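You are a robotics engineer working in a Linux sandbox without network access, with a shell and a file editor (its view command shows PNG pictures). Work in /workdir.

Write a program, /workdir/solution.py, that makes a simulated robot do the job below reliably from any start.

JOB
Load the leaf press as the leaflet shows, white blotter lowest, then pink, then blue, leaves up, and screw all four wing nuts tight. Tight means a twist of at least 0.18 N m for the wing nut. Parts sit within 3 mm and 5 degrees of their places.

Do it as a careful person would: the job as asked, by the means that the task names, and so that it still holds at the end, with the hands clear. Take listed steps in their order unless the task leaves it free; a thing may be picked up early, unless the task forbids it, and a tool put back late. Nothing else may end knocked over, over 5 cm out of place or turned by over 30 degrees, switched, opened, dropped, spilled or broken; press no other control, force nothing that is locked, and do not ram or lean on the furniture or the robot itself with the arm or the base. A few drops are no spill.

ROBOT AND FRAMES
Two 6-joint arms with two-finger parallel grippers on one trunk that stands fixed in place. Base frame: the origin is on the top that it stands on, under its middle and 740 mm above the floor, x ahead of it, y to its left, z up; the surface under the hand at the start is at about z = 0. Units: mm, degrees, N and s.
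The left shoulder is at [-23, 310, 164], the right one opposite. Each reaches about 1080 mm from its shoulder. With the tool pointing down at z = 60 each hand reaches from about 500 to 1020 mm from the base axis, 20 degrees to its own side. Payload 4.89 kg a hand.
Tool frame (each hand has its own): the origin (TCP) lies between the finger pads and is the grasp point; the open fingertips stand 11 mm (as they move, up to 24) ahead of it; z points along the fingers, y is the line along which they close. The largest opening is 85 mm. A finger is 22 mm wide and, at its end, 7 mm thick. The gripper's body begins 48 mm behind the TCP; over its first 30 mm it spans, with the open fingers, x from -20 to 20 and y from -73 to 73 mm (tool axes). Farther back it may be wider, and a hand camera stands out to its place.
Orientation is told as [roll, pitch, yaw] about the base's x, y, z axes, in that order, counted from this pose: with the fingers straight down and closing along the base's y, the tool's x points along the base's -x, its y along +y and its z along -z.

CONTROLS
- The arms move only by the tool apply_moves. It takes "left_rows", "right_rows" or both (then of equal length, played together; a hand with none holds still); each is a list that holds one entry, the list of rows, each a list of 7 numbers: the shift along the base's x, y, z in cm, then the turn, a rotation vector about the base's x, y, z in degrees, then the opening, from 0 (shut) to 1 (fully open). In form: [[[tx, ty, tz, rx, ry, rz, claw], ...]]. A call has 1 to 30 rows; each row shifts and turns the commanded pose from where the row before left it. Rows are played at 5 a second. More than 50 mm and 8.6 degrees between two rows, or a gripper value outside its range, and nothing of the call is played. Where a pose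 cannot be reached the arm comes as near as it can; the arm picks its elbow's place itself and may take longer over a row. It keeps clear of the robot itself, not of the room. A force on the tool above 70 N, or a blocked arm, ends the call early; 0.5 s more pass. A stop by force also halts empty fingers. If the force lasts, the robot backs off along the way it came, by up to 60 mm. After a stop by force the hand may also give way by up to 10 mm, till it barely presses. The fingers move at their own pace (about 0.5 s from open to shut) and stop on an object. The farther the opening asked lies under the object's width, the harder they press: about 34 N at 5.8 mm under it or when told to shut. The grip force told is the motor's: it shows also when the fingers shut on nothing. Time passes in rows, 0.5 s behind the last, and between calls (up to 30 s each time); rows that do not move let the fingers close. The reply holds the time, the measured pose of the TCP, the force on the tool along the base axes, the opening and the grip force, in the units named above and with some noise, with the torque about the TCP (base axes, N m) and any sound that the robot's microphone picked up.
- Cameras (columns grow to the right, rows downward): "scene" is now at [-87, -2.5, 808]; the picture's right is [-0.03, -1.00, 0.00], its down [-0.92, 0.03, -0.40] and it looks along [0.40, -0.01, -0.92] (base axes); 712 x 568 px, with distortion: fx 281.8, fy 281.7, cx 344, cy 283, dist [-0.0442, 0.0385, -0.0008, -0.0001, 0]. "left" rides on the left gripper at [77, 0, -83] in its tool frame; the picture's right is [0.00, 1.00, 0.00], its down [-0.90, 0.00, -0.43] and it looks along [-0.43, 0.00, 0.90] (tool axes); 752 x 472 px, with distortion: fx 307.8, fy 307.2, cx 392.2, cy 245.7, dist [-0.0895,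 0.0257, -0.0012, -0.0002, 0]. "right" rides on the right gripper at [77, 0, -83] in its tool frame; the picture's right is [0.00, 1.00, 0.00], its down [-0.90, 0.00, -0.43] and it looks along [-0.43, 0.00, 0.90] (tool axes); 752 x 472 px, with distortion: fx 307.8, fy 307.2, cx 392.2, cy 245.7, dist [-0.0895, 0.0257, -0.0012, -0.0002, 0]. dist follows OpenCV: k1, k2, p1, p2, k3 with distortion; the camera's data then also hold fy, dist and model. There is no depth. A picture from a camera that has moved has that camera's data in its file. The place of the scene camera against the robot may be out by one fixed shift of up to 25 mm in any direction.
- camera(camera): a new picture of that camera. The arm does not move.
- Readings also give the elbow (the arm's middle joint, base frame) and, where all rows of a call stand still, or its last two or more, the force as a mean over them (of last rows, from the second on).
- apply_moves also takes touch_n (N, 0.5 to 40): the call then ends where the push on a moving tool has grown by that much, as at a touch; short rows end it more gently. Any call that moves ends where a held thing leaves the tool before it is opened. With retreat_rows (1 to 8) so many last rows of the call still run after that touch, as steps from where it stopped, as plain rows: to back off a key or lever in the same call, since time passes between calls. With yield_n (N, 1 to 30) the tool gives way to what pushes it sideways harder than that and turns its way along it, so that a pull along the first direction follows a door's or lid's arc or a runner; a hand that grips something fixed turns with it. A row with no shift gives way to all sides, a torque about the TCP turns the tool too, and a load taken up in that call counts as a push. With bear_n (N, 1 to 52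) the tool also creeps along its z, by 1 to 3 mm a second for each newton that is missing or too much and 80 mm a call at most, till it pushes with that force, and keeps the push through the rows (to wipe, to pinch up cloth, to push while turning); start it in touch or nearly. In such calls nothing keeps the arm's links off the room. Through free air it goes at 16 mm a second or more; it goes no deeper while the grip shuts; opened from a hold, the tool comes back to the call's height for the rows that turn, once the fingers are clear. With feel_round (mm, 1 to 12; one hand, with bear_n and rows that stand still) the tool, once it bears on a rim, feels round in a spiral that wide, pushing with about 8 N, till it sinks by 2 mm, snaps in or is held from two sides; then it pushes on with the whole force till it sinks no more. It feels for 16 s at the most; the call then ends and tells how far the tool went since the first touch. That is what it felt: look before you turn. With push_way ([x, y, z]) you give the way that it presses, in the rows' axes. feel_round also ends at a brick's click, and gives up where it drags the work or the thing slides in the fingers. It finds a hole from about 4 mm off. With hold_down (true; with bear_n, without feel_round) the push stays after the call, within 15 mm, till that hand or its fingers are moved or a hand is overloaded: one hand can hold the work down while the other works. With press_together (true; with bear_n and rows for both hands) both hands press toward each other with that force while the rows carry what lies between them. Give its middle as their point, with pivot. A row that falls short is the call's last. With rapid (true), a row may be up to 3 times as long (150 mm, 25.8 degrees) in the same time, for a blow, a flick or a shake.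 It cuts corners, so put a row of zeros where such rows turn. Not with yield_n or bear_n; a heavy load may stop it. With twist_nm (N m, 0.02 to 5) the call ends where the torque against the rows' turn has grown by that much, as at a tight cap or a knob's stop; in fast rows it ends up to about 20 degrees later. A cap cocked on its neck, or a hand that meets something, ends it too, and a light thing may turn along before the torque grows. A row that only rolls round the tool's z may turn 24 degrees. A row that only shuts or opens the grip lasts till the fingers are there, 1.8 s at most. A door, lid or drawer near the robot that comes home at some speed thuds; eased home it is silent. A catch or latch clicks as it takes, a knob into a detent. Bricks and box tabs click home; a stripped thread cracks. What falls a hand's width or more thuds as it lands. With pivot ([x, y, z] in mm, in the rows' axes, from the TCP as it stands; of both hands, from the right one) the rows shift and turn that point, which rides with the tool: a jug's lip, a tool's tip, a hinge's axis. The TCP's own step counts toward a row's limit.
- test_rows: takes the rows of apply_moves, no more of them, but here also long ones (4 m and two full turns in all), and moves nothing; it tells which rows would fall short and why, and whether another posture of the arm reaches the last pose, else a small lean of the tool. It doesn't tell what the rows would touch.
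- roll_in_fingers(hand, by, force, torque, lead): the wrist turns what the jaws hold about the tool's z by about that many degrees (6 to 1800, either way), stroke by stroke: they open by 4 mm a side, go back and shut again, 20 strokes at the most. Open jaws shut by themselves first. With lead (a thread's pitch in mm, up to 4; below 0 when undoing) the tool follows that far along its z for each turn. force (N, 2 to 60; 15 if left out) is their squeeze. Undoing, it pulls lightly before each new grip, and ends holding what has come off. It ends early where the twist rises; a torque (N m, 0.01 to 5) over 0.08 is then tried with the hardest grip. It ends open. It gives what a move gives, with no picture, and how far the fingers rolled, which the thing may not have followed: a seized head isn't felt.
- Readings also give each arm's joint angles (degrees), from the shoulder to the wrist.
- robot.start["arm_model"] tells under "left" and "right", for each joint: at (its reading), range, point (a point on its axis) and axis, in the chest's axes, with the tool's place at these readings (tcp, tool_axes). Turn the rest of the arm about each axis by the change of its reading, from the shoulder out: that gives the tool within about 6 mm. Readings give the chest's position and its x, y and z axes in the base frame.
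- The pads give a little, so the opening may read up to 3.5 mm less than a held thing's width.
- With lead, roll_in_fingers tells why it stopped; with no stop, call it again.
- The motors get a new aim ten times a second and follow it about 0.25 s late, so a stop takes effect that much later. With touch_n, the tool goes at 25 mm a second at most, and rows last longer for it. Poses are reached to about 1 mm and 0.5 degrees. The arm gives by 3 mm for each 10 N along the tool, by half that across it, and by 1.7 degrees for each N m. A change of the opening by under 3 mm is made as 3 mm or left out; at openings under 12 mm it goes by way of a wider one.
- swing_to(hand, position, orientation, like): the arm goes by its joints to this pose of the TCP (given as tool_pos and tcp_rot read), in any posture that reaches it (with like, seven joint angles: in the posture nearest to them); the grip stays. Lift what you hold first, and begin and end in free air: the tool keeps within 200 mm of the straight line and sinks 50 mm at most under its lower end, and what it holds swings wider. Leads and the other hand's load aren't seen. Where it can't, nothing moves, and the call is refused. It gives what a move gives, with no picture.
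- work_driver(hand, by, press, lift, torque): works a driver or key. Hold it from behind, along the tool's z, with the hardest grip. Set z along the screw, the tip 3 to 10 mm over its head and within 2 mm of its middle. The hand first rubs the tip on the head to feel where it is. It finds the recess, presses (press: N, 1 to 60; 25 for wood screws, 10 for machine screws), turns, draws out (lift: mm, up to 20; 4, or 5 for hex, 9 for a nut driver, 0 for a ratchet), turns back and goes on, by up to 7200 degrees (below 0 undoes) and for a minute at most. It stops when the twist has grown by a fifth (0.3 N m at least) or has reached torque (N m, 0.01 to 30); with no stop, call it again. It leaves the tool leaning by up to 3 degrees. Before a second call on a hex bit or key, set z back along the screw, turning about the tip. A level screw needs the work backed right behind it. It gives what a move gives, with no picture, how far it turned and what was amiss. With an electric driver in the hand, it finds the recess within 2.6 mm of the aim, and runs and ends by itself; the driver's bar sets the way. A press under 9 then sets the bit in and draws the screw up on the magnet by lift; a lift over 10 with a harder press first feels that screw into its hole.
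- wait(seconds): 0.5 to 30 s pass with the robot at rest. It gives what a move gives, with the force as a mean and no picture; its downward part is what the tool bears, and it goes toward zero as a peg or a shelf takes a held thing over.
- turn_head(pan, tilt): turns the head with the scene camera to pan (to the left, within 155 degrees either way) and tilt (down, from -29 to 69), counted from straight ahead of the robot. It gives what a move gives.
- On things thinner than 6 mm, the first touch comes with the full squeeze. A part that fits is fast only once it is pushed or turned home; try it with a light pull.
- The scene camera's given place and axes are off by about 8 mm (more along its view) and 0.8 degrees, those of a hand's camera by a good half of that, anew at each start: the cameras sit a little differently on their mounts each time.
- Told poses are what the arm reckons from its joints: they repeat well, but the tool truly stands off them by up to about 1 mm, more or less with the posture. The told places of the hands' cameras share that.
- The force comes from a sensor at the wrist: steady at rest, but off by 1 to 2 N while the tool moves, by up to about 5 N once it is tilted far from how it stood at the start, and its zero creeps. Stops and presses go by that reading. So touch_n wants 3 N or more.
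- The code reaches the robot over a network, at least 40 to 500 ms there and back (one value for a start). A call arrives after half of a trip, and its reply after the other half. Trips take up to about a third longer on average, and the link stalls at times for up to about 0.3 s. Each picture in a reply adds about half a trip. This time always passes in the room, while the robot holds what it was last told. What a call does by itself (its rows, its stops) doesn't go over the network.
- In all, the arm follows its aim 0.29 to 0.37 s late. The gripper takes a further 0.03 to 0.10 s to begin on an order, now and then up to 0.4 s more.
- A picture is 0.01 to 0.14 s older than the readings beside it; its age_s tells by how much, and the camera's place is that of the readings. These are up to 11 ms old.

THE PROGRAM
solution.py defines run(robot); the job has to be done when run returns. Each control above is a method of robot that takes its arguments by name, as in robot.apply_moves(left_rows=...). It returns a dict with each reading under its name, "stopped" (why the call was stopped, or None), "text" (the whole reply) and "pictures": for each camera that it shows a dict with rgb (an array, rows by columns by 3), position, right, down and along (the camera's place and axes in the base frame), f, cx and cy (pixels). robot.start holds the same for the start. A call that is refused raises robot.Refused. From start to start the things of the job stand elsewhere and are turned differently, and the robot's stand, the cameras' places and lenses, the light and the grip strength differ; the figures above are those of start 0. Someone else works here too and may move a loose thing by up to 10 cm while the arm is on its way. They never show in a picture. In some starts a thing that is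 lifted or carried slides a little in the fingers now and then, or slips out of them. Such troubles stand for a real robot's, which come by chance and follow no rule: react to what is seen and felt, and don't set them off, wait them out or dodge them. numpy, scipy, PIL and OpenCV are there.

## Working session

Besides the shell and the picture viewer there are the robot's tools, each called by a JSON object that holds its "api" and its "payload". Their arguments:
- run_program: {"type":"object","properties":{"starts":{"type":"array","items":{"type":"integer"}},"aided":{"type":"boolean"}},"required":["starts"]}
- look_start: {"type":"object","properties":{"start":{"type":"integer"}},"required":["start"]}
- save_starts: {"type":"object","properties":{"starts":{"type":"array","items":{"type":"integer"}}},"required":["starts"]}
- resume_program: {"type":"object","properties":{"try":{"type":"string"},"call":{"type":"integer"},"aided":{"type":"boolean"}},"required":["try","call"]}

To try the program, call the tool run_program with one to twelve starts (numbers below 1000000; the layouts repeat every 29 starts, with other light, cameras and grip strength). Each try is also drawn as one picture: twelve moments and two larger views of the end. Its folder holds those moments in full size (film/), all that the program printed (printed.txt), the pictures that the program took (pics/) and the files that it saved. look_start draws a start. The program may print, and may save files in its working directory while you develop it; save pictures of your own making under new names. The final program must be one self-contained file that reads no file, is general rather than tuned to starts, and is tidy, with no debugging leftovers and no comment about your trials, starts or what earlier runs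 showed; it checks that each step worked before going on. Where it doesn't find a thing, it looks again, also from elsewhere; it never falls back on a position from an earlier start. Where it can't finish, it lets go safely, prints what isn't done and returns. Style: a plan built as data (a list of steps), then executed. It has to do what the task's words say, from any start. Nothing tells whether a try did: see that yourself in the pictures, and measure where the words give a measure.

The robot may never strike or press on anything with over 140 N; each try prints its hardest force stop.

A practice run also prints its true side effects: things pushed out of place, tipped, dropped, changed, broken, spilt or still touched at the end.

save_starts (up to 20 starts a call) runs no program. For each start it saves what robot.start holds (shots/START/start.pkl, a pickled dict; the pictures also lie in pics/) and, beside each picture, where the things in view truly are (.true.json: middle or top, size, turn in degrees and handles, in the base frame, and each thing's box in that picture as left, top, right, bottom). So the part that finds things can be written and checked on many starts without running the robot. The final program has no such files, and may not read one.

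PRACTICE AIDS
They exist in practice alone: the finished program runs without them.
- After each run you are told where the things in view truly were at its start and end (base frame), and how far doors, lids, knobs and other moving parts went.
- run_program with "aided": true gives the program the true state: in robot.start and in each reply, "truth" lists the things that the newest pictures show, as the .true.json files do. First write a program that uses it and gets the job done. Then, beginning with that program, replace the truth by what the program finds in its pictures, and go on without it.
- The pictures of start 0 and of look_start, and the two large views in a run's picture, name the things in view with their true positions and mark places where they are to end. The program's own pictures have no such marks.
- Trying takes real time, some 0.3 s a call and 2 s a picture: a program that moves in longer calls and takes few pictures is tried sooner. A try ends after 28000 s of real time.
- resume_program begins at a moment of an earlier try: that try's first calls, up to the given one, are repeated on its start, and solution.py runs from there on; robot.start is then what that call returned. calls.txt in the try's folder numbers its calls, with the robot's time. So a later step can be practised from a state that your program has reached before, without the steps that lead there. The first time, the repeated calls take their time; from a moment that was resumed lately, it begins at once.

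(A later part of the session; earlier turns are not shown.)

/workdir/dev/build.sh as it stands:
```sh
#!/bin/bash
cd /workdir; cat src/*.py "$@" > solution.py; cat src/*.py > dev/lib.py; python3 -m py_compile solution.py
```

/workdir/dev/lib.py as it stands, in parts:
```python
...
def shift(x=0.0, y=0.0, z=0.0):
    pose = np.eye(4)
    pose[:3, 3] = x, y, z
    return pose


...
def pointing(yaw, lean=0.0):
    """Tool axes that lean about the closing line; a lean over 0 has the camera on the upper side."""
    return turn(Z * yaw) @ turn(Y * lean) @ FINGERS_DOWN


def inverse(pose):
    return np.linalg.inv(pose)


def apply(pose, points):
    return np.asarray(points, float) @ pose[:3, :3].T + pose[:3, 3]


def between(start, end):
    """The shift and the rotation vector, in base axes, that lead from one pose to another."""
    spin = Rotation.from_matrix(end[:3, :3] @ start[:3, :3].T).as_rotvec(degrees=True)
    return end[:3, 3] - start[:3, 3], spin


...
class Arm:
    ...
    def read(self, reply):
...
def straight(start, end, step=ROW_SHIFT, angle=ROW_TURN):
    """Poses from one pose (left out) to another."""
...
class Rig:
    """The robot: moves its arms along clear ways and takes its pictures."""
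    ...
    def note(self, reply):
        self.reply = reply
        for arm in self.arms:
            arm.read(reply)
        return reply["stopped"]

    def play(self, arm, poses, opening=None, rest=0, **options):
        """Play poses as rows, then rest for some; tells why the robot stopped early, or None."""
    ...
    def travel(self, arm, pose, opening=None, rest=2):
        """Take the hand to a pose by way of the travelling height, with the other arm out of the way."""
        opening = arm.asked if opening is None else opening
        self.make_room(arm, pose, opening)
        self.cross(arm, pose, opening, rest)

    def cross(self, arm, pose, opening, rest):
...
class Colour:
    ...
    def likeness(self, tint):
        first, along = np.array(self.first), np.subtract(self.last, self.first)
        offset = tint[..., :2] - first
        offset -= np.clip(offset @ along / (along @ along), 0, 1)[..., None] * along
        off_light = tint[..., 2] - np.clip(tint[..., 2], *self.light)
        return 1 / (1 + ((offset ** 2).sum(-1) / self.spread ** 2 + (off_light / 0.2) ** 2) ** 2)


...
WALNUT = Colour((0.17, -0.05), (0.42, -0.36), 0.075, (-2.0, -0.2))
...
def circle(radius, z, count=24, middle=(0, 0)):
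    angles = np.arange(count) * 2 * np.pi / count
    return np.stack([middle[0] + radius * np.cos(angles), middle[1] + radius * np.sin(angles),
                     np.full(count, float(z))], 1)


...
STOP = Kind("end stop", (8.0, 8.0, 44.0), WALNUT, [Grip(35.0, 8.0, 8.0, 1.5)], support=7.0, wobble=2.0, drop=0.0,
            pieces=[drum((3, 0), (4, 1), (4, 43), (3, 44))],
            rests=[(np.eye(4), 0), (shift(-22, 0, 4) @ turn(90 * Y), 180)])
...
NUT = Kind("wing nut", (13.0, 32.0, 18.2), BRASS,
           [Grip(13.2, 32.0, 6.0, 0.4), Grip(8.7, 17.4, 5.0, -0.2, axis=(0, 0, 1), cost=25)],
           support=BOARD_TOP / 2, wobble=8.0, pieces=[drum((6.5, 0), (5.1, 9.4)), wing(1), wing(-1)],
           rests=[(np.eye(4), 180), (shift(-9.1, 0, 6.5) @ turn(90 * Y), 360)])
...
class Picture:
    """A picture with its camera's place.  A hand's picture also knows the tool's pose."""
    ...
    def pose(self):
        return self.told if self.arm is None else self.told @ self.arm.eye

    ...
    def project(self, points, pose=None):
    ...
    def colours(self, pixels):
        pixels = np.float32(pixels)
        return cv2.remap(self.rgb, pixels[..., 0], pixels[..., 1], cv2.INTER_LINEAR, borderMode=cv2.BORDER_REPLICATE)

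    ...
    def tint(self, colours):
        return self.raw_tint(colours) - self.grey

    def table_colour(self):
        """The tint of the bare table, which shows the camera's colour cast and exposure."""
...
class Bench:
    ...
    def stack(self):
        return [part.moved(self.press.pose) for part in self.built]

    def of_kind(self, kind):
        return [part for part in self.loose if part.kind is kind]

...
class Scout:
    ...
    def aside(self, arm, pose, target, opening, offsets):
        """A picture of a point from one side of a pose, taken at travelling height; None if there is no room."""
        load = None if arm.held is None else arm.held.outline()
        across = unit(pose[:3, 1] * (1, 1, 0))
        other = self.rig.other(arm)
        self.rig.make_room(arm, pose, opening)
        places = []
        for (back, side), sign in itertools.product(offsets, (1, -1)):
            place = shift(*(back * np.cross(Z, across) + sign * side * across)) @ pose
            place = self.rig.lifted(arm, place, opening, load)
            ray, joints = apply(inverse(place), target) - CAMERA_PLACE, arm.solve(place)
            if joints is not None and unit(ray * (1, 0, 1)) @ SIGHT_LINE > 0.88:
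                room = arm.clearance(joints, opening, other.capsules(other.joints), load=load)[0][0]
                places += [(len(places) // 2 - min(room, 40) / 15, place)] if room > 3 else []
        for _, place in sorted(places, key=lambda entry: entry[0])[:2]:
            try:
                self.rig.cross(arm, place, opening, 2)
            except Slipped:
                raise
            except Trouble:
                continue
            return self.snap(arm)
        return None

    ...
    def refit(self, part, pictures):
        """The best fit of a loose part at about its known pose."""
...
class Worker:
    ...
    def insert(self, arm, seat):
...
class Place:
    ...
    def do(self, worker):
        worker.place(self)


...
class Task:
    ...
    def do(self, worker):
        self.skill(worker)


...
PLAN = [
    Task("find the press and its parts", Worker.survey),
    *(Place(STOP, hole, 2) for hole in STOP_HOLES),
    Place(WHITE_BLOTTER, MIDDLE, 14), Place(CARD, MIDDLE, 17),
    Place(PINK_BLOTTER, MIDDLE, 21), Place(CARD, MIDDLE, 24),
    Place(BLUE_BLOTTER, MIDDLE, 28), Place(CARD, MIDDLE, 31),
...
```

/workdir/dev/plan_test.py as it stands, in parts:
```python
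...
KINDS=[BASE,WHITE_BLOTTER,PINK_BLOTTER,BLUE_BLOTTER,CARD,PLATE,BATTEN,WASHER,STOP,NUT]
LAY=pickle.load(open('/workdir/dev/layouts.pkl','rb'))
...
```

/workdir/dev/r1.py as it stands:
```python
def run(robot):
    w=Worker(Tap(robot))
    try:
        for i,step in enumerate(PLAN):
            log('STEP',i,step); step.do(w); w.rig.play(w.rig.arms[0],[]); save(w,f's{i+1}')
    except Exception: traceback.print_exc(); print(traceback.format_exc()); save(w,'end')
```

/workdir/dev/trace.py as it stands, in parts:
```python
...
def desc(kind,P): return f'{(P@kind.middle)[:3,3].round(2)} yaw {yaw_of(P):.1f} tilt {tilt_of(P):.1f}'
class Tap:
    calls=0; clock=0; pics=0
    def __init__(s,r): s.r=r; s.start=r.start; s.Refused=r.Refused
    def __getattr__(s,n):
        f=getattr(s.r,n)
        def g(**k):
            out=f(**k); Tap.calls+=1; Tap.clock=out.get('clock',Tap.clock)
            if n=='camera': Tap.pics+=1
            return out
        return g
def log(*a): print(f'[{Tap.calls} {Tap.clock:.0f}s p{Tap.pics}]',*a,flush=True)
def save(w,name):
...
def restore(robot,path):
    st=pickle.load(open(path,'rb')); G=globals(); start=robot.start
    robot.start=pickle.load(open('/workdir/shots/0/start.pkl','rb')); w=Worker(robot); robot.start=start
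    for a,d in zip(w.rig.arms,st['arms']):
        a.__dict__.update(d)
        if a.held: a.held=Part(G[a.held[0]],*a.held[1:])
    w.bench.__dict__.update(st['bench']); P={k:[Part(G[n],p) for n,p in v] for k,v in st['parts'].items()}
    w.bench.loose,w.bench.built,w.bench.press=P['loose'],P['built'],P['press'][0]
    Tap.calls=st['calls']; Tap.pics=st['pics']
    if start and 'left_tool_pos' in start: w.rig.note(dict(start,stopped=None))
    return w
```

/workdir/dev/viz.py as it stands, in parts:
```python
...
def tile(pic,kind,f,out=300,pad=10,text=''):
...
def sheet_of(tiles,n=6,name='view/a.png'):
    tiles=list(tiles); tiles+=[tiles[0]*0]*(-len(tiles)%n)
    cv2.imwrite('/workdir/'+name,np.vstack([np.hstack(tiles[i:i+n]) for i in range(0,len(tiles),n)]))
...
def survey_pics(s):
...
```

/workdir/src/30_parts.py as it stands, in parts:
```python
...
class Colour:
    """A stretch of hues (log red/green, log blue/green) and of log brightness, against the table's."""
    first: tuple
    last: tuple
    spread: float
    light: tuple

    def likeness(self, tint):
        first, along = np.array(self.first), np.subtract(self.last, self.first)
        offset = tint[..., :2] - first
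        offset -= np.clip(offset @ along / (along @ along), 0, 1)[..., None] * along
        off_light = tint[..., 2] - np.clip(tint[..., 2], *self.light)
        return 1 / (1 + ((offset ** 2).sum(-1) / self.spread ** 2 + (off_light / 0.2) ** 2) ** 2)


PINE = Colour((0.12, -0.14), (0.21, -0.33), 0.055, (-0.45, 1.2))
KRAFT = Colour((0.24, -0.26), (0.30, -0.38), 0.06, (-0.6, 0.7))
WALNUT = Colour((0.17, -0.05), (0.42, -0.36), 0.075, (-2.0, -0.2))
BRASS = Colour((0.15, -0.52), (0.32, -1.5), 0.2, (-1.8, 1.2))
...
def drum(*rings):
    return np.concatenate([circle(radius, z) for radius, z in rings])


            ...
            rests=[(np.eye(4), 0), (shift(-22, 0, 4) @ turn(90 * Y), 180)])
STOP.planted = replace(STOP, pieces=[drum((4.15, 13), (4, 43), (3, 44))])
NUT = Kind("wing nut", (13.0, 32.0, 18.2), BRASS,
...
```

```bash
cd /workdir && cat > dev/off.py <<'E'
"""offline helpers: load a run's state and pictures"""
import sys,glob; sys.path.insert(0,'/workdir/dev')
from viz import *
import lib
exec(open('/workdir/dev/trace.py').read(),lib.__dict__); lib.Tap.calls=0
class FR: start=None
def state(run,name):
    return lib.restore(FR(),glob.glob(f'/workdir/runs/{run}*/{name}.pkl')[0])
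def pic(run,w,n):
    """n-th picture taken by the program (1-based), with the tool pose saved by the tap"""
    d=glob.glob(f'/workdir/runs/{run}*')[0]
    f=sorted(x for x in glob.glob(d+'/pics/*.png') if not x.split('/')[-1].startswith('000'))[n-1]
    j=json.load(open(f[:-3]+'json')); j['rgb']=cv2.imread(f)[...,::-1]
    arm=copy.copy(w.rig.arms[f.endswith('right.png')])
    T=np.eye(4); T[:3]=np.stack([j[k] for k in('right','down','along','position')],1)
    C=np.eye(4); s,c=np.sin(np.radians(25.6)),np.cos(np.radians(25.6)); C[:3]=np.array([[0,1,0],[-c,0,-s],[-s,0,c],[77,0,-83]]).T
    arm.pose=T@inverse(C)
    try:
        L=pickle.load(open(d+'/pics.pkl','rb'))[n-1]; arm.pose,arm.opening=L[:2]; j.update(L[2])
    except Exception: pass
    p=Picture(j,arm); p.file=f; return p
E
python3 - <<'E'
p='/workdir/dev/trace.py'; s=open(p).read()
s=s.replace("if n=='camera': Tap.pics+=1","""if n=='camera':
                Tap.pics+=1; a=[a for a in Tap.rig.arms if a.name==k['camera']][0]
                Tap.shots.append((a.pose,a.opening,{k:v for k,v in out['pictures'][a.name].items() if k!='rgb'})); pickle.dump(Tap.shots,open('pics.pkl','wb'))""").replace("calls=0; clock=0; pics=0","calls=0; clock=0; pics=0; shots=[]")
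s=s.replace("Tap.pics=st['pics']","Tap.rig=w.rig")
open(p,'w').write(s)
p='/workdir/src/60_looking.py'; s=open(p).read()
s=s.replace("back * np.cross(Z, across)","back * np.cross(across, Z)")
open(p,'w').write(s)
E
sed -i 's/w=Worker(Tap(robot))/w=Worker(Tap(robot)); Tap.rig=w.rig/' dev/r1.py
cat > /tmp/a.py <<'E'
import sys; sys.path.insert(0,'/workdir/dev')
from off import *
w=state('013','end'); p=pic('013',w,21); print(p.grey,p.arm.grey)
for xy in [(300,322),(296,335),(292,345),(232,355),(226,366),(260,310),(250,60),(500,200),(300,220)]:
    c=p.colours(np.array([[xy]])); print(xy,c.ravel(),p.tint(c).ravel(),WALNUT.likeness(p.tint(c)))
E
python3 /tmp/a.py
```

```text
[-0.07 -0.1   4.9 ] [-0.07 -0.1   4.91]
(300, 322) [42. 29. 16.] [ 0.4  -0.41 -1.4 ] [[0.84]]
(296, 335) [46. 33. 19.] [ 0.37 -0.38 -1.29] [[0.8]]
(292, 345) [53. 38. 22.] [ 0.37 -0.38 -1.16] [[0.81]]
(232, 355) [37. 27. 16.] [ 0.35 -0.34 -1.47] [[0.87]]
(226, 366) [40. 28. 17.] [ 0.39 -0.33 -1.43] [[1.]]
(260, 310) [148. 131.  82.] [ 0.19 -0.36  0.  ] [[0.02]]
(250, 60) [166. 150. 106.] [ 0.17 -0.24  0.14] [[0.03]]
(500, 200) [114. 124. 113.] [-0.01  0.01 -0.05] [[0.02]]
(300, 220) [ 99. 104.  88.] [ 0.02 -0.06 -0.22] [[0.06]]
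```

```bash
cd /workdir && cat > /tmp/a.py <<'E'
import sys; sys.path.insert(0,'/workdir/dev')
from off import *
w=state('013','end'); p=pic('013',w,21); T=[]
for part in w.bench.of_kind(STOP):
    f=w.scout.refit(part,[p]); T.append(tile(p,STOP.planted,f,500)); print(desc(STOP,f.pose),f.quality,f.shown,f.colour)
    s=f.sightings[0]
    for k in range(0,len(s.pixels),6):
        print(s.pixels[k],[p.tint(p.colours((s.pixels[k]-d*s.normals[k])[None,None])).ravel().round(2).tolist() for d in(1,2,3,4)])
sheet_of(T,2)
E
python3 /tmp/a.py
```

```text
[257.9 133.2  26.5] yaw 0.6 tilt 1.5 0.9523809523809523 0.4375 0.032109866546387686
[308.24 315.67] [[0.32, -0.71, -1.44], [0.37, -0.88, -1.81], [0.4, -0.73, -1.88], [0.44, -0.62, -1.86]]
[303.76 327.13] [[0.27, -0.53, -1.37], [0.33, -0.48, -1.56], [0.32, -0.37, -1.44], [0.34, -0.37, -1.4]]
[294.98 317.48] [[0.31, -0.52, -1.13], [0.38, -0.51, -1.33], [0.39, -0.48, -1.38], [0.4, -0.47, -1.39]]
[303.64 311.19] [[0.39, -1.09, -1.67], [0.48, -1.24, -2.05], [0.43, -0.64, -1.85], [0.45, -0.57, -1.78]]
[302.5 155.3  25.7] yaw 0.7 tilt 0.7 0.0 0.0 0
```

```bash
cd /workdir && python3 - <<'E'
p='/workdir/src/30_parts.py'; s=open(p).read()
old=s[s.index("    def likeness(self, tint):"):s.index("PINE = ")]
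new='''    def likeness(self, tint):
        first, along = np.array(self.first), np.subtract(self.last, self.first)
        offset = tint[..., :2] - first
        offset -= np.clip(offset @ along / (along @ along), 0, 1)[..., None] * along
        offset[..., 1] /= np.hypot(1, 0.03 * np.exp(-tint[..., 1] - tint[..., 2]) / self.spread)   # dim blue is unsure
        off_light = tint[..., 2] - np.clip(tint[..., 2], *self.light)
        return 1 / (1 + ((offset ** 2).sum(-1) / self.spread ** 2 + (off_light / 0.2) ** 2) ** 2)


'''
s=s.replace(old,new)
open(p,'w').write(s)
E
dev/build.sh dev/trace.py dev/r1.py; python3 /tmp/a.py | grep yaw
cat > dev/r2.py <<'E'
def run(robot):
    w=restore(Tap(robot),glob.glob('/workdir/runs/%s*/s%d.pkl'%(FROM,STEP0))[0])
    try:
        for i,step in list(enumerate(PLAN))[STEP0:STEP1]:
            log('STEP',i,step); step.do(w); w.rig.play(w.rig.arms[0],[]); save(w,f's{i+1}')
    except Exception: print(traceback.format_exc()[-900:]); save(w,'end')
E
cat > dev/res.sh <<'E'
#!/bin/bash
# res.sh RUN STEP0 [STEP1] [file]
cd /workdir; echo "import glob; FROM='$1'; STEP0=$2; STEP1=${3:-99}" > /tmp/from.py; dev/build.sh dev/trace.py /tmp/from.py ${4:-dev/r2.py}
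grep "saved s$2\$" runs/$1*/printed.txt; ls -d runs/$1*
E
chmod +x dev/res.sh; dev/res.sh 013 1
```

```text
[257.9 133.2  26.5] yaw 0.6 tilt 1.5 0.9523809523809523 0.4375 0.38334064964650916
[302.5 155.3  25.7] yaw 0.7 tilt 0.7 0.0 0.0 0
[58 170s p20] saved s1
runs/013_start0
```

{"api": "resume_program", "payload": {"try": "013_start0", "call": 58}}

```text
start 0: the program ran to its end; ended at 176 s after 4 calls; force stops 0; side effects: none; picture: runs/014_start0/film.png
truly, at the start (base frame, mm): leaf press base middle [257.0, -84.0, 34.0], turned 55.0 degrees; end stop middle [259.0, 133.0, 29.0], turned -94.0 degrees; ivy blotter middle [422.0, 144.0, 16.0], turned -4.0 degrees; drying card middle [425.0, -458.0, 16.0], turned 0.0 degrees; fern blotter middle [434.0, 319.0, 16.0], turned -4.0 degrees; drying card middle [425.0, -282.0, 16.0], turned 0.0 degrees; willow blotter middle [428.0, 232.0, 16.0], turned -4.0 degrees; drying card middle [425.0, -370.0, 16.0], turned 0.0 degrees; pressing plate middle [289.0, 284.0, 19.0], turned -94.0 degrees; clamp batten middle [294.0, -280.0, 12.0], turned -112.0 degrees; clamp batten middle [90.0, -274.0, 6.0], turned 136.0 degrees; wide washer middle [226.0, 351.0, 15.0], turned -94.0 degrees; wide washer middle [223.0, 301.0, 15.0], turned -94.0 degrees; wide washer middle [219.0, 252.0, 15.0], turned -94.0 degrees; wide washer middle [215.0, 202.0, 15.0], turned -94.0 degrees; wing nut middle [314.0, -425.0, 13.0], turned -143.0 degrees
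truly, at the end (base frame, mm): leaf press base middle [257.0, -84.0, 34.0], turned 55.0 degrees; end stop middle [304.0, 154.0, 29.0], turned -94.0 degrees; end stop middle [259.0, 133.0, 29.0], turned -94.0 degrees; ivy blotter middle [422.0, 144.0, 16.0], turned -4.0 degrees; drying card middle [425.0, -458.0, 16.0], turned 0.0 degrees; fern blotter middle [434.0, 319.0, 16.0], turned -4.0 degrees; drying card middle [425.0, -282.0, 16.0], turned 0.0 degrees; willow blotter middle [428.0, 232.0, 16.0], turned -4.0 degrees; drying card middle [425.0, -370.0, 16.0], turned 0.0 degrees; pressing plate middle [289.0, 284.0, 19.0], turned -94.0 degrees; clamp batten middle [294.0, -280.0, 12.0], turned -112.0 degrees; clamp batten middle [90.0, -274.0, 6.0], turned 136.0 degrees; wide washer middle [226.0, 351.0, 15.0], turned -94.0 degrees; wide washer middle [223.0, 301.0, 15.0], turned -94.0 degrees; wide washer middle [219.0, 252.0, 15.0], turned -94.0 degrees; wide washer middle [215.0, 202.0, 15.0], turned -94.0 degrees
[58 0s p0] STEP 1 place the end stop at (86.0, 0.0)
[58 0s p0] move left 0 False True
[60 174s p1] first [257.79 133.5   27.05] yaw 0.7 tilt 3.1 q 0.92 s 1.00 c 0.49
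[62 176s p2] second [257.6  133.2   28.13] yaw -0.3 tilt 2.4 q 0.75 s 1.00 c 0.37
Traceback (most recent call last):
  File "solution.py", line 1697, in run
    log('STEP',i,step); step.do(w); w.rig.play(w.rig.arms[0],[]); save(w,f's{i+1}')
                        ~~~~~~~^^^
  File "solution.py", line 1627, in do
    worker.place(self)
    ~~~~~~~~~~~~^^^^^^
  File "solution.py", line 1604, in place
    self.pick(part, move.hold)
    ~~~~~~~~~^^^^^^^^^^^^^^^^^
  File "solution.py", line 1520, in pick
    raise Trouble("not there")
<run_path>.Trouble: not there

[62 176s p2] saved end
```

```bash
cd /workdir && ls runs/014_start0/pics; cat > /tmp/a.py <<'E'
import sys; sys.path.insert(0,'/workdir/dev')
from off import *
w=state('014','end'); P=[pic('014',w,i) for i in(1,2)]; T=[]
part=min(w.bench.of_kind(STOP),key=lambda p:p.pose[0,3])
f=w.scout.refit(part,P); print(desc(STOP,f.pose),f.quality,f.shown,f.colour)
for p in P: T.append(tile(p,STOP.planted,f,600,20)); print(p.grey)
for s in f.sightings:
    p=s.picture
    for k in range(0,len(s.pixels),6):
        print(s.pixels[k],s.coloured[k].round(2),[p.tint(p.colours((s.pixels[k]-d*s.normals[k])[None,None])).ravel().round(2).tolist() for d in(2,3,4)])
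sheet_of(T,2)
E
python3 /tmp/a.py
```

```text
080_left.json
080_left.png
082_left.json
082_left.png
[257.6 133.1  28.1] yaw -0.6 tilt 2.4 0.75 1.0 0.34076054662388094
[-0.07 -0.1   4.9 ]
[-0.07 -0.1   4.95]
[283.99 126.25] 0.07 [[0.31, -0.66, -1.56], [0.29, -0.51, -1.47], [0.26, -0.45, -1.41]]
[276.35 136.57] 0.15 [[0.2, -0.32, -1.17], [0.2, -0.28, -1.12], [0.23, -0.33, -1.28]]
[263.87 138.75] 0.07 [[0.24, -0.47, -1.6], [0.24, -0.39, -1.58], [0.26, -0.35, -1.57]]
[250.   143.18] 0.81 [[0.28, -0.31, -0.88], [0.25, -0.17, -0.64], [0.25, -0.16, -0.58]]
[239.62 136.47] 0.99 [[0.28, -0.22, -0.57], [0.29, -0.18, -0.58], [0.29, -0.17, -0.57]]
[242.42 124.6 ] 0.99 [[0.32, -0.29, -0.74], [0.29, -0.19, -0.58], [0.28, -0.17, -0.55]]
[256.76 121.52] 0.71 [[0.34, -0.37, -1.17], [0.34, -0.32, -1.17], [0.34, -0.32, -1.18]]
[269.   118.23] 0.36 [[0.22, -0.28, -0.9], [0.26, -0.26, -1.04], [0.26, -0.29, -1.12]]
[280.85 120.14] 0.03 [[0.25, -0.58, -1.33], [0.25, -0.44, -1.32], [0.25, -0.38, -1.3]]
[401.89 284.47] 0.31 [[0.28, -0.35, -1.45], [0.28, -0.32, -1.41], [0.29, -0.33, -1.41]]
[392.16 292.09] 0.19 [[0.25, -0.34, -1.41], [0.27, -0.33, -1.39], [0.25, -0.31, -1.37]]
[383.65 283.57] 0.66 [[0.29, -0.33, -1.29], [0.29, -0.33, -1.29], [0.29, -0.34, -1.33]]
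[383.14 268.88] 0.64 [[0.32, -0.38, -1.33], [0.33, -0.36, -1.32], [0.34, -0.34, -1.33]]
[383.4  256.25] 0.25 [[0.3, -0.41, -1.38], [0.32, -0.4, -1.39], [0.34, -0.39, -1.39]]
[386.64 244.1 ] 0.1 [[0.3, -0.63, -1.81], [0.33, -0.51, -1.76], [0.34, -0.47, -1.71]]
[398.38 249.39] 0.07 [[0.2, -0.38, -1.37], [0.21, -0.32, -1.35], [0.25, -0.38, -1.47]]
[398.02 261.24] 0.83 [[0.27, -0.27, -1.36], [0.29, -0.28, -1.35], [0.3, -0.31, -1.32]]
[400.62 274.66] 0.73 [[0.28, -0.32, -1.34], [0.31, -0.31, -1.33], [0.33, -0.34, -1.34]]
```

View /workdir/view/a.png

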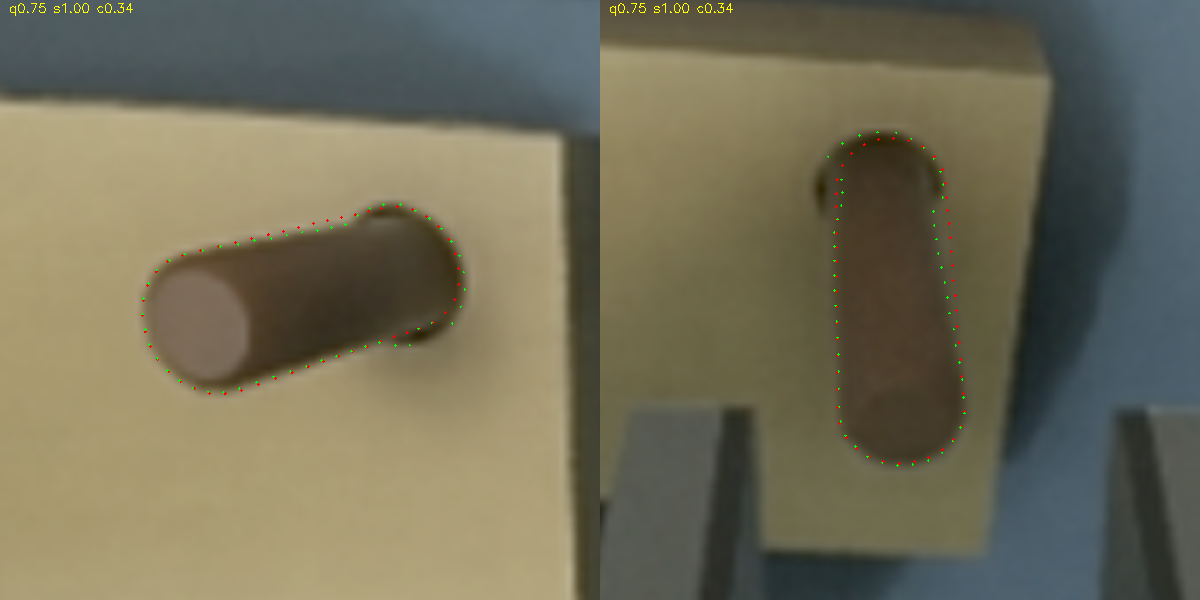

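```bash
cd /workdir && export OMP_NUM_THREADS=1 OPENBLAS_NUM_THREADS=1 && cat > /tmp/a.py <<'E'
import sys; sys.path.insert(0,'/workdir/dev')
from plan_test import *
S={k:[] for k in ('press base','drying card','clamp batten','end stop','wing nut')}
for s in range(29):
    P,A,truth,st=survey_pics(s)
    for a in A.values(): a.grey=np.median([p.grey for p in P if p.arm is a][:3],0)
    for k,pose,i in LAY[s]:
        kind=KINDS[k]; p=P[i]; p.grey=p.table_colour()
        if kind.name not in S: continue
        if kind is STOP: pts=[(0,0,z) for z in (24,30,36,42)]
        elif kind is NUT: pts=[(0,0,4),(0,11,11),(0,-11,11)]
        else: pts=[(x*kind.size[0],y*kind.size[1],kind.size[2]) for x in(-.2,0,.2) for y in(-.2,.2)]
        S[kind.name]+=list(p.tint(p.colours(p.project(apply(pose,pts))[None]))[0])
im=np.full((600,1200,3),255,np.uint8)
for (k,v),c in zip(S.items(),[(0,200,200),(0,128,255),(0,0,0),(255,0,0),(0,160,0)]):
    for r,b,l in v:
        cv2.circle(im,(int(50+r*900),int(50-b*500)),2,c,-1); cv2.circle(im,(int(650+r*900),int(220-l*180)),2,c,-1)
for r in np.arange(0,.61,.1):
    for o in(50,650): cv2.putText(im,'%.1f'%r,(int(o+r*900)-8,15),0,.4,(0,0,0))
for b in np.arange(0,-1.1,-.1): cv2.putText(im,'%.1f'%b,(0,int(50-b*500)),0,.4,(0,0,0))
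for l in np.arange(1,-2.1,-.25): cv2.putText(im,'%.2f'%l,(600,int(220-l*180)),0,.4,(0,0,0))
cv2.imwrite('view/a.png',im)
E
python3 /tmp/a.py
```

```text
(no output)
```

View /workdir/view/a.png

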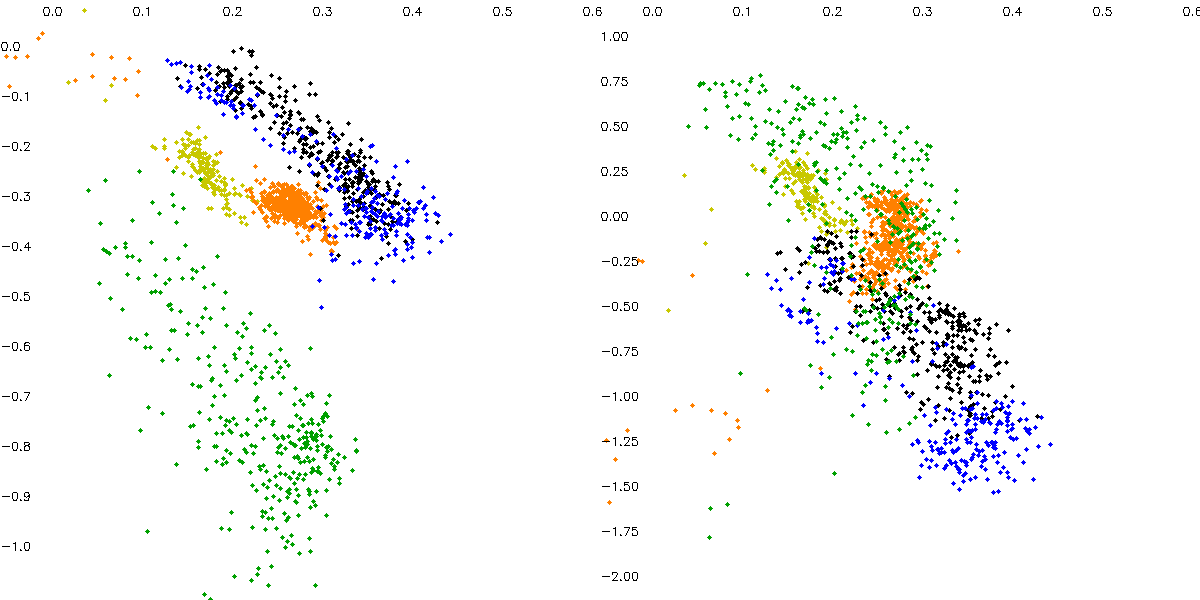

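```bash
cd /workdir && python3 - <<'E'
p='/workdir/src/30_parts.py'; s=open(p).read()
s=s.replace('''    light: tuple

''','''    light: tuple
    shaded: "Colour" = None

''')
s=s.replace('''        return 1 / (1 + ((offset ** 2).sum(-1) / self.spread ** 2 + (off_light / 0.2) ** 2) ** 2)
''','''        likeness = 1 / (1 + ((offset ** 2).sum(-1) / self.spread ** 2 + (off_light / 0.2) ** 2) ** 2)
        return likeness if self.shaded is None else np.maximum(likeness, self.shaded.likeness(tint))
''')
s=s.replace("0.075, (-2.0, -0.2))","0.075, (-2.0, -0.2), Colour((0.25, -0.3), (0.35, -0.45), 0.08, (-2.0, -1.0)))")
s=s.replace("pieces=[drum((4.15, 13), (4, 43), (3, 44))])","pieces=[drum((4, 13), (4, 43), (3, 44)), drum((4.8, 12.9), (4.8, 13))])")
open(p,'w').write(s)
E
dev/res.sh 013 1; cat > /tmp/a.py <<'E'
import sys; sys.path.insert(0,'/workdir/dev')
from off import *
w=state('014','end'); P=[pic('014',w,i) for i in(1,2)]; T=[]
part=min(w.bench.of_kind(STOP),key=lambda p:p.pose[0,3])
f=w.scout.refit(part,P); print(desc(STOP,f.pose),f.quality,f.shown,f.colour)
E
python3 /tmp/a.py
```

```text
[58 170s p20] saved s1
runs/013_start0
[258.  133.5  28.1] yaw 0.2 tilt 1.0 0.84 1.0 0.830439043677707
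```

{"api": "resume_program", "payload": {"try": "013_start0", "call": 58}}

```text
start 0: the program ran to its end; ended at 192 s after 12 calls; force stops 0; side effects: none; picture: runs/015_start0/film.png
truly, at the start (base frame, mm): leaf press base middle [257.0, -84.0, 34.0], turned 55.0 degrees; end stop middle [259.0, 133.0, 29.0], turned -94.0 degrees; ivy blotter middle [422.0, 144.0, 16.0], turned -4.0 degrees; drying card middle [425.0, -458.0, 16.0], turned 0.0 degrees; fern blotter middle [434.0, 319.0, 16.0], turned -4.0 degrees; drying card middle [425.0, -282.0, 16.0], turned 0.0 degrees; willow blotter middle [428.0, 232.0, 16.0], turned -4.0 degrees; drying card middle [425.0, -370.0, 16.0], turned 0.0 degrees; pressing plate middle [289.0, 284.0, 19.0], turned -94.0 degrees; clamp batten middle [294.0, -280.0, 12.0], turned -112.0 degrees; clamp batten middle [90.0, -274.0, 6.0], turned 136.0 degrees; wide washer middle [226.0, 351.0, 15.0], turned -94.0 degrees; wide washer middle [223.0, 301.0, 15.0], turned -94.0 degrees; wide washer middle [219.0, 252.0, 15.0], turned -94.0 degrees; wide washer middle [215.0, 202.0, 15.0], turned -94.0 degrees; wing nut middle [314.0, -425.0, 13.0], turned -143.0 degrees
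truly, at the end (base frame, mm): leaf press base middle [257.0, -84.0, 34.0], turned 55.0 degrees; end stop middle [304.0, 154.0, 29.0], turned -94.0 degrees; end stop middle [292.0, 52.0, 22.0], turned 133.0 degrees; ivy blotter middle [422.0, 144.0, 16.0], turned -4.0 degrees; drying card middle [425.0, -458.0, 16.0], turned 0.0 degrees; fern blotter middle [434.0, 319.0, 16.0], turned -4.0 degrees; drying card middle [425.0, -282.0, 16.0], turned 0.0 degrees; willow blotter middle [428.0, 232.0, 16.0], turned -4.0 degrees; drying card middle [425.0, -370.0, 16.0], turned 0.0 degrees; pressing plate middle [289.0, 284.0, 19.0], turned -94.0 degrees; clamp batten middle [294.0, -280.0, 12.0], turned -112.0 degrees; clamp batten middle [90.0, -274.0, 6.0], turned 136.0 degrees; wide washer middle [226.0, 351.0, 15.0], turned -94.0 degrees; wide washer middle [222.0, 302.0, 15.0], turned -94.0 degrees; wide washer middle [219.0, 252.0, 15.0], turned -94.0 degrees; wide washer middle [215.0, 202.0, 15.0], turned -94.0 degrees
[58 0s p0] STEP 1 place the end stop at (86.0, 0.0)
[58 0s p0] move left 0 False True
[60 174s p1] first [258.36 133.5   27.11] yaw 1.1 tilt 1.4 q 1.00 s 1.00 c 0.83
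[62 176s p2] second [258.08 133.4   28.21] yaw 1.3 tilt 0.5 q 1.00 s 1.00 c 0.82
[67 184s p2] lower left [ 0.08 -0.06 -0.59] [ 0.1 -0.8  0.2] None
[68 185s p2] gripped 7.9 28.5 [ 0.5 -0.1  0.1] [ 0.28 -0.06 -0.49]
t(move.hold.arm, move.target)
           ~~~~~~~~~~~^^^^^^^^^^^^^^^^^^^^^^^^^^^^
  File "solution.py", line 1583, in insert
    pose = self.line_up(arm, seat, BASE_TOP if part.kind is STOP else STUD_TOP)
  File "solution.py", line 1567, in line_up
    picture = scout.aside(arm, goal(), bench.press.middle(), arm.asked, ((0, side), (40, side)))
  File "solution.py", line 1319, in aside
    self.rig.cross(arm, place, opening, 2)
    ~~~~~~~~~~~~~~^^^^^^^^^^^^^^^^^^^^^^^^
  File "solution.py", line 459, in cross
    self.follow(arm, poses[1:-1], opening, rest)
    ~~~~~~~~~~~^^^^^^^^^^^^^^^^^^^^^^^^^^^^^^^^^
  File "solution.py", line 368, in follow
    stopped = self.play(arm, poses, opening, rest, **options)
  File "solution.py", line 361, in play
    raise Slipped(f"the {arm.held.kind.name} slipped out of the {arm.name} hand")
<run_path>.Slipped: the end stop slipped out of the left hand

[70 192s p2] saved end
```

View /workdir/runs/015_start0/film.png

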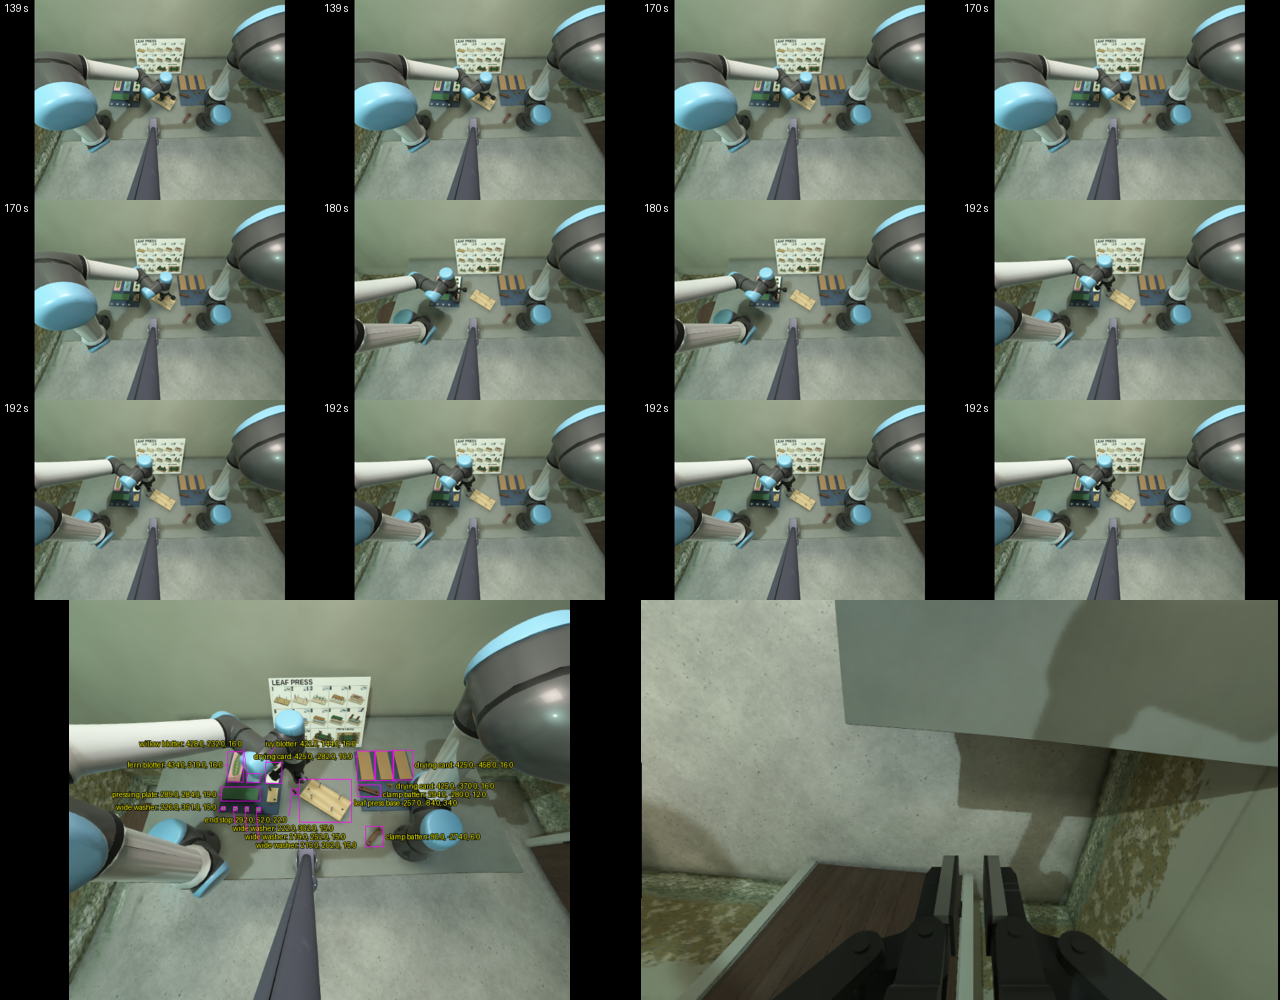

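```bash
cd /workdir && tail -14 runs/015_start0/calls.txt; ls runs/015_start0 runs/015_start0/film; grep -n "" solution.py | sed -n '1p' ; wc -l solution.py src/*.py
```

```text
57 139.3 s apply_moves
58 170.2 s apply_moves
59 173.9 s apply_moves
60 174.0 s camera
61 176.2 s apply_moves
62 176.2 s camera
63 177.6 s apply_moves
64 178.9 s apply_moves
65 180.2 s apply_moves
66 181.5 s apply_moves
67 184.0 s apply_moves
68 185.3 s apply_moves
69 186.8 s apply_moves
70 191.7 s apply_moves
runs/015_start0:
calls.txt
end.pkl
film
film.png
pics
pics.pkl
printed.txt
solution.py

runs/015_start0/film:
00_139s.png
01_139s.png
02_170s.png
03_170s.png
04_170s.png
05_180s.png
06_180s.png
07_192s.png
08_192s.png
09_192s.png
10_192s.png
11_192s.png
1:"""Load the leaf press as the leaflet shows and screw its four wing nuts tight.
  1700 solution.py
   106 src/00_head.py
   189 src/10_arm.py
   201 src/20_motion.py
   156 src/30_parts.py
   334 src/40_vision.py
   108 src/50_bench.py
   151 src/55_planner.py
   191 src/60_looking.py
   173 src/70_skills.py
    46 src/80_plan.py
  3355 total
```

```bash
cd /workdir && cat > dev/x1.py <<'E'
def run(robot):
    w=restore(Tap(robot),glob.glob('/workdir/runs/%s*/s%d.pkl'%(FROM,STEP0))[0]); rig=w.rig; arm=rig.arms[0]
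    rng=np.random.default_rng(1)
    for t in range(4):
        pose=shift(250+40*t,100-60*t,130)@pointing(90-40*t)
        rig.travel(arm,pose,30)
        log('arrive',*between(pose,arm.pose))
        rig.note(rig.robot.wait(seconds=1)); log(' wait',*between(pose,arm.pose))
        for k in range(4):
            rig.play(arm,[pose],rest=2 if t<2 else 0); log('   fix',*between(pose,arm.pose))
        p2=shift(z=-30)@pose
        rig.play(arm,straight(arm.pose,p2,2),rest=1); log('  down',*between(p2,arm.pose))
        rig.note(rig.robot.wait(seconds=1)); log(' wait',*between(p2,arm.pose))
    print(rig.reply['text'])
E
dev/res.sh 013 1 99 dev/x1.py
```

```text
[58 170s p20] saved s1
runs/013_start0
```

{"api": "resume_program", "payload": {"try": "013_start0", "call": 58}}

```text
start 0: the program ran to its end; ended at 227 s after 32 calls; force stops 0; side effects: none; picture: runs/016_start0/film.png
truly, at the start (base frame, mm): leaf press base middle [257.0, -84.0, 34.0], turned 55.0 degrees; end stop middle [259.0, 133.0, 29.0], turned -94.0 degrees; ivy blotter middle [422.0, 144.0, 16.0], turned -4.0 degrees; drying card middle [425.0, -458.0, 16.0], turned 0.0 degrees; fern blotter middle [434.0, 319.0, 16.0], turned -4.0 degrees; drying card middle [425.0, -282.0, 16.0], turned 0.0 degrees; willow blotter middle [428.0, 232.0, 16.0], turned -4.0 degrees; drying card middle [425.0, -370.0, 16.0], turned 0.0 degrees; pressing plate middle [289.0, 284.0, 19.0], turned -94.0 degrees; clamp batten middle [294.0, -280.0, 12.0], turned -112.0 degrees; clamp batten middle [90.0, -274.0, 6.0], turned 136.0 degrees; wide washer middle [226.0, 351.0, 15.0], turned -94.0 degrees; wide washer middle [223.0, 301.0, 15.0], turned -94.0 degrees; wide washer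 middle [219.0, 252.0, 15.0], turned -94.0 degrees; wide washer middle [215.0, 202.0, 15.0], turned -94.0 degrees; wing nut middle [314.0, -425.0, 13.0], turned -143.0 degrees
truly, at the end (base frame, mm): leaf press base middle [257.0, -84.0, 34.0], turned 55.0 degrees; end stop middle [259.0, 133.0, 29.0], turned -94.0 degrees; ivy blotter middle [422.0, 144.0, 16.0], turned -4.0 degrees; drying card middle [425.0, -458.0, 16.0], turned 0.0 degrees; fern blotter middle [434.0, 319.0, 16.0], turned -4.0 degrees; drying card middle [425.0, -282.0, 16.0], turned 0.0 degrees; willow blotter middle [428.0, 232.0, 16.0], turned -4.0 degrees; drying card middle [425.0, -370.0, 16.0], turned 0.0 degrees; pressing plate middle [289.0, 284.0, 19.0], turned -94.0 degrees; clamp batten middle [294.0, -280.0, 12.0], turned -112.0 degrees; clamp batten middle [90.0, -274.0, 6.0], turned 136.0 degrees; wide washer middle [226.0, 351.0, 15.0], turned -94.0 degrees; wide washer middle [223.0, 301.0, 15.0], turned -94.0 degrees; wide washer middle [219.0, 252.0, 15.0], turned -94.0 degrees; wide washer middle [215.0, 202.0, 15.0], turned -94.0 degrees; wing nut middle [219.0, -429.0, 13.0], turned 88.0 degrees
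[ 0.  -0.3  0. ] [-0.  -0.1 -0.1]
[61 176s p0]    fix [ 0.1 -0.3 -0.1] [ 0.   0.4 -0.1]
[62 177s p0]    fix [ 0.   0.7 -0.2] [ 0.  -0.1  0.4]
[63 178s p0]    fix [-0.2 -0.2 -0.1] [-0.  -0.1 -0.1]
[64 180s p0]    fix [ 0.  -0.2  0.8] [-0.  -0.1 -0.1]
[65 184s p0]   down [-0.4 -0.1  0.4] [-0.  -0.1 -0.1]
[66 185s p0]  wait [-0.3 -0.1  0.4] [-0.  -0.1 -0.1]
[67 188s p0] arrive [ 0.2  0.  -0.7] [0.26 0.31 0.1 ]
[68 190s p0]  wait [ 0.2  0.  -0.6] [0.26 0.31 0.2 ]
[69 191s p0]    fix [ 0.  -0.2  0.3] [ 0.23 -0.19  0.2 ]
[70 192s p0]    fix [ 0.  -0.1  0.3] [-0.19 -0.23 -0.3 ]
[71 193s p0]    fix [ 0.2  0.3 -0.8] [-0.24  0.33  0.2 ]
[72 195s p0]    fix [-0.1  0.1  0.5] [ 0.29 -0.12 -0.3 ]
[73 199s p0]   down [ 0.3 -0.2  0.1] [-0.2  -0.09  0.3 ]
[74 200s p0]  wait [ 0.3 -0.2  0.1] [-0.2  -0.09  0.3 ]
[75 203s p0] arrive [-0.2  0.5 -0.1] [ 0.31 -0.05 -0.1 ]
[76 204s p0]  wait [-0.2  0.5  0. ] [ 0.31 -0.05 -0.1 ]
[77 205s p0]    fix [-0.2  0.5 -0.1] [-0.2  -0.03 -0.1 ]
[78 206s p0]    fix [-0.4 -0.8  0. ] [-0.2  -0.03 -0.1 ]
[79 207s p0]    fix [ 0.6  0.1 -0.1] [ 0.31 -0.05  0.4 ]
[80 208s p0]    fix [-0.3  0.4 -0.1] [-0.09  0.49 -0.2 ]
[81 212s p0]   down [-0.3 -0.1 -0.1] [-0.08 -0.12 -0.2 ]
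[82 214s p0]  wait [-0.3 -0.1 -0.1] [-0.08 -0.12 -0.2 ]
[83 216s p0] arrive [-0.1 -0.3  0.5] [ 0.21 -0.24  0.  ]
[84 218s p0]  wait [-0.1 -0.2  0.5] [ 0.21 -0.24  0.  ]
[85 219s p0]    fix [-0.2 -0.2 -0.8] [ 0.21 -0.24  0.  ]
[86 220s p0]    fix [0.  0.1 0.3] [-0.3   0.29  0.  ]
[87 221s p0]    fix [1.  0.  0.2] [ 0.21 -0.24  0.  ]
[88 222s p0]    fix [-0.1  0.   0.1] [-0.3   0.29  0.  ]
[89 226s p0]   down [-0.1  0.  -0.2] [ 0.26 -0.15 -0.  ]
[90 227s p0]  wait [-0.1 -0.1 -0.2] [ 0.21 -0.24  0.  ]
clock: 227.2
left_tool_pos: [369.9, -80.1, 99.8]
left_tcp_rot: [0.3, -0.1, -30.0]
left_wrist_force: [0.1, -0.1, 0.4]
left_mean force: [-0.04, -0.23, 0.38]
left_wrist_torque: [0.01, 0.0, 0.01]
left_grip_width: 30.4
left_grip_force: 0.1
left_joint angles: [45.2, 20.5, 0.0, 103.7, 124.1, 90.3, 15.2]
left_elbow: [159.9, 309.1, 561.9]
right_tool_pos: [123.8, -837.3, 299.9]
right_tcp_rot: [-0.2, 0.1, -85.0]
right_wrist_force: [0.5, -0.1, -0.1]
right_mean force: [0.35, 0.03, -0.01]
right_wrist_torque: [0.03, 0.07, 0.0]
right_grip_width: 11.7
right_grip_force: 0.0
right_joint angles: [-99.7, -12.1, 0.0, 107.6, 95.4, 90.2, -14.7]
right_elbow: [82.0, -332.9, 580.1]
chest position: [-0.0, -0.0, 164.1]
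chest axes: [[1.0, 0.0, 0.0], [0.0, 1.0, 0.0], [0.0, 0.0, 1.0]]
head pan, tilt: [-1.9, 66.4]
```

```bash
cd /workdir && cat runs/016*/printed.txt
```

```text
[59 173s p0] arrive [ 0.  -0.2  0. ] [-0.  -0.1 -0.1]
[60 174s p0]  wait [ 0.  -0.3  0. ] [-0.  -0.1 -0.1]
[61 176s p0]    fix [ 0.1 -0.3 -0.1] [ 0.   0.4 -0.1]
[62 177s p0]    fix [ 0.   0.7 -0.2] [ 0.  -0.1  0.4]
[63 178s p0]    fix [-0.2 -0.2 -0.1] [-0.  -0.1 -0.1]
[64 180s p0]    fix [ 0.  -0.2  0.8] [-0.  -0.1 -0.1]
[65 184s p0]   down [-0.4 -0.1  0.4] [-0.  -0.1 -0.1]
[66 185s p0]  wait [-0.3 -0.1  0.4] [-0.  -0.1 -0.1]
[67 188s p0] arrive [ 0.2  0.  -0.7] [0.26 0.31 0.1 ]
[68 190s p0]  wait [ 0.2  0.  -0.6] [0.26 0.31 0.2 ]
[69 191s p0]    fix [ 0.  -0.2  0.3] [ 0.23 -0.19  0.2 ]
[70 192s p0]    fix [ 0.  -0.1  0.3] [-0.19 -0.23 -0.3 ]
[71 193s p0]    fix [ 0.2  0.3 -0.8] [-0.24  0.33  0.2 ]
[72 195s p0]    fix [-0.1  0.1  0.5] [ 0.29 -0.12 -0.3 ]
[73 199s p0]   down [ 0.3 -0.2  0.1] [-0.2  -0.09  0.3 ]
[74 200s p0]  wait [ 0.3 -0.2  0.1] [-0.2  -0.09  0.3 ]
[75 203s p0] arrive [-0.2  0.5 -0.1] [ 0.31 -0.05 -0.1 ]
[76 204s p0]  wait [-0.2  0.5  0. ] [ 0.31 -0.05 -0.1 ]
[77 205s p0]    fix [-0.2  0.5 -0.1] [-0.2  -0.03 -0.1 ]
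[78 206s p0]    fix [-0.4 -0.8  0. ] [-0.2  -0.03 -0.1 ]
[79 207s p0]    fix [ 0.6  0.1 -0.1] [ 0.31 -0.05  0.4 ]
[80 208s p0]    fix [-0.3  0.4 -0.1] [-0.09  0.49 -0.2 ]
[81 212s p0]   down [-0.3 -0.1 -0.1] [-0.08 -0.12 -0.2 ]
[82 214s p0]  wait [-0.3 -0.1 -0.1] [-0.08 -0.12 -0.2 ]
[83 216s p0] arrive [-0.1 -0.3  0.5] [ 0.21 -0.24  0.  ]
[84 218s p0]  wait [-0.1 -0.2  0.5] [ 0.21 -0.24  0.  ]
[85 219s p0]    fix [-0.2 -0.2 -0.8] [ 0.21 -0.24  0.  ]
[86 220s p0]    fix [0.  0.1 0.3] [-0.3   0.29  0.  ]
[87 221s p0]    fix [1.  0.  0.2] [ 0.21 -0.24  0.  ]
[88 222s p0]    fix [-0.1  0.   0.1] [-0.3   0.29  0.  ]
[89 226s p0]   down [-0.1  0.  -0.2] [ 0.26 -0.15 -0.  ]
[90 227s p0]  wait [-0.1 -0.1 -0.2] [ 0.21 -0.24  0.  ]
clock: 227.2
left_tool_pos: [369.9, -80.1, 99.8]
left_tcp_rot: [0.3, -0.1, -30.0]
left_wrist_force: [0.1, -0.1, 0.4]
left_mean force: [-0.04, -0.23, 0.38]
left_wrist_torque: [0.01, 0.0, 0.01]
left_grip_width: 30.4
left_grip_force: 0.1
left_joint angles: [45.2, 20.5, 0.0, 103.7, 124.1, 90.3, 15.2]
left_elbow: [159.9, 309.1, 561.9]
right_tool_pos: [123.8, -837.3, 299.9]
right_tcp_rot: [-0.2, 0.1, -85.0]
right_wrist_force: [0.5, -0.1, -0.1]
right_mean force: [0.35, 0.03, -0.01]
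right_wrist_torque: [0.03, 0.07, 0.0]
right_grip_width: 11.7
right_grip_force: 0.0
right_joint angles: [-99.7, -12.1, 0.0, 107.6, 95.4, 90.2, -14.7]
right_elbow: [82.0, -332.9, 580.1]
chest position: [-0.0, -0.0, 164.1]
chest axes: [[1.0, 0.0, 0.0], [0.0, 1.0, 0.0], [0.0, 0.0, 1.0]]
head pan, tilt: [-1.9, 66.4]
```

```bash
cd /workdir && cat > dev/x1.py <<'E'
def run(robot):
    rig=Rig(robot)
    for arm in rig.arms:
        for name,row in (('xyz',[.025,.025,-.025,0,0,0,1]),('rot',[0,0,0,.12,.12,.12,1])):
            tot=np.zeros(6)
            for k in range(14 if arm is rig.arms[0] else 6):
                r=[float(v*(1 if k<9 else -1)) for v in row[:6]]+[1]; tot+=r[:6]
                rig.note(robot.apply_moves(**{arm.name+'_rows':[[r,[0]*6+[1]]]}))
                print(arm.name[0],name,(tot*[10,10,10,1,1,1])[[0,3]],rig.reply[arm.name+'_tool_pos'],rig.reply[arm.name+'_tcp_rot'])
    arm=rig.arms[0]
    rig.travel(arm,shift(300.3,100.3,150.3)@pointing(60.1,30.1))
    for k in range(8):
        rig.note(robot.apply_moves(left_rows=[[[0,0,0,0,0,.15,1],[0]*6+[1]]])); print(rig.reply['left_tool_pos'],rig.reply['left_tcp_rot'],between(pointing(0),arm.pose)[1])
E
dev/build.sh dev/trace.py dev/x1.py
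```

```text
(no output)
```

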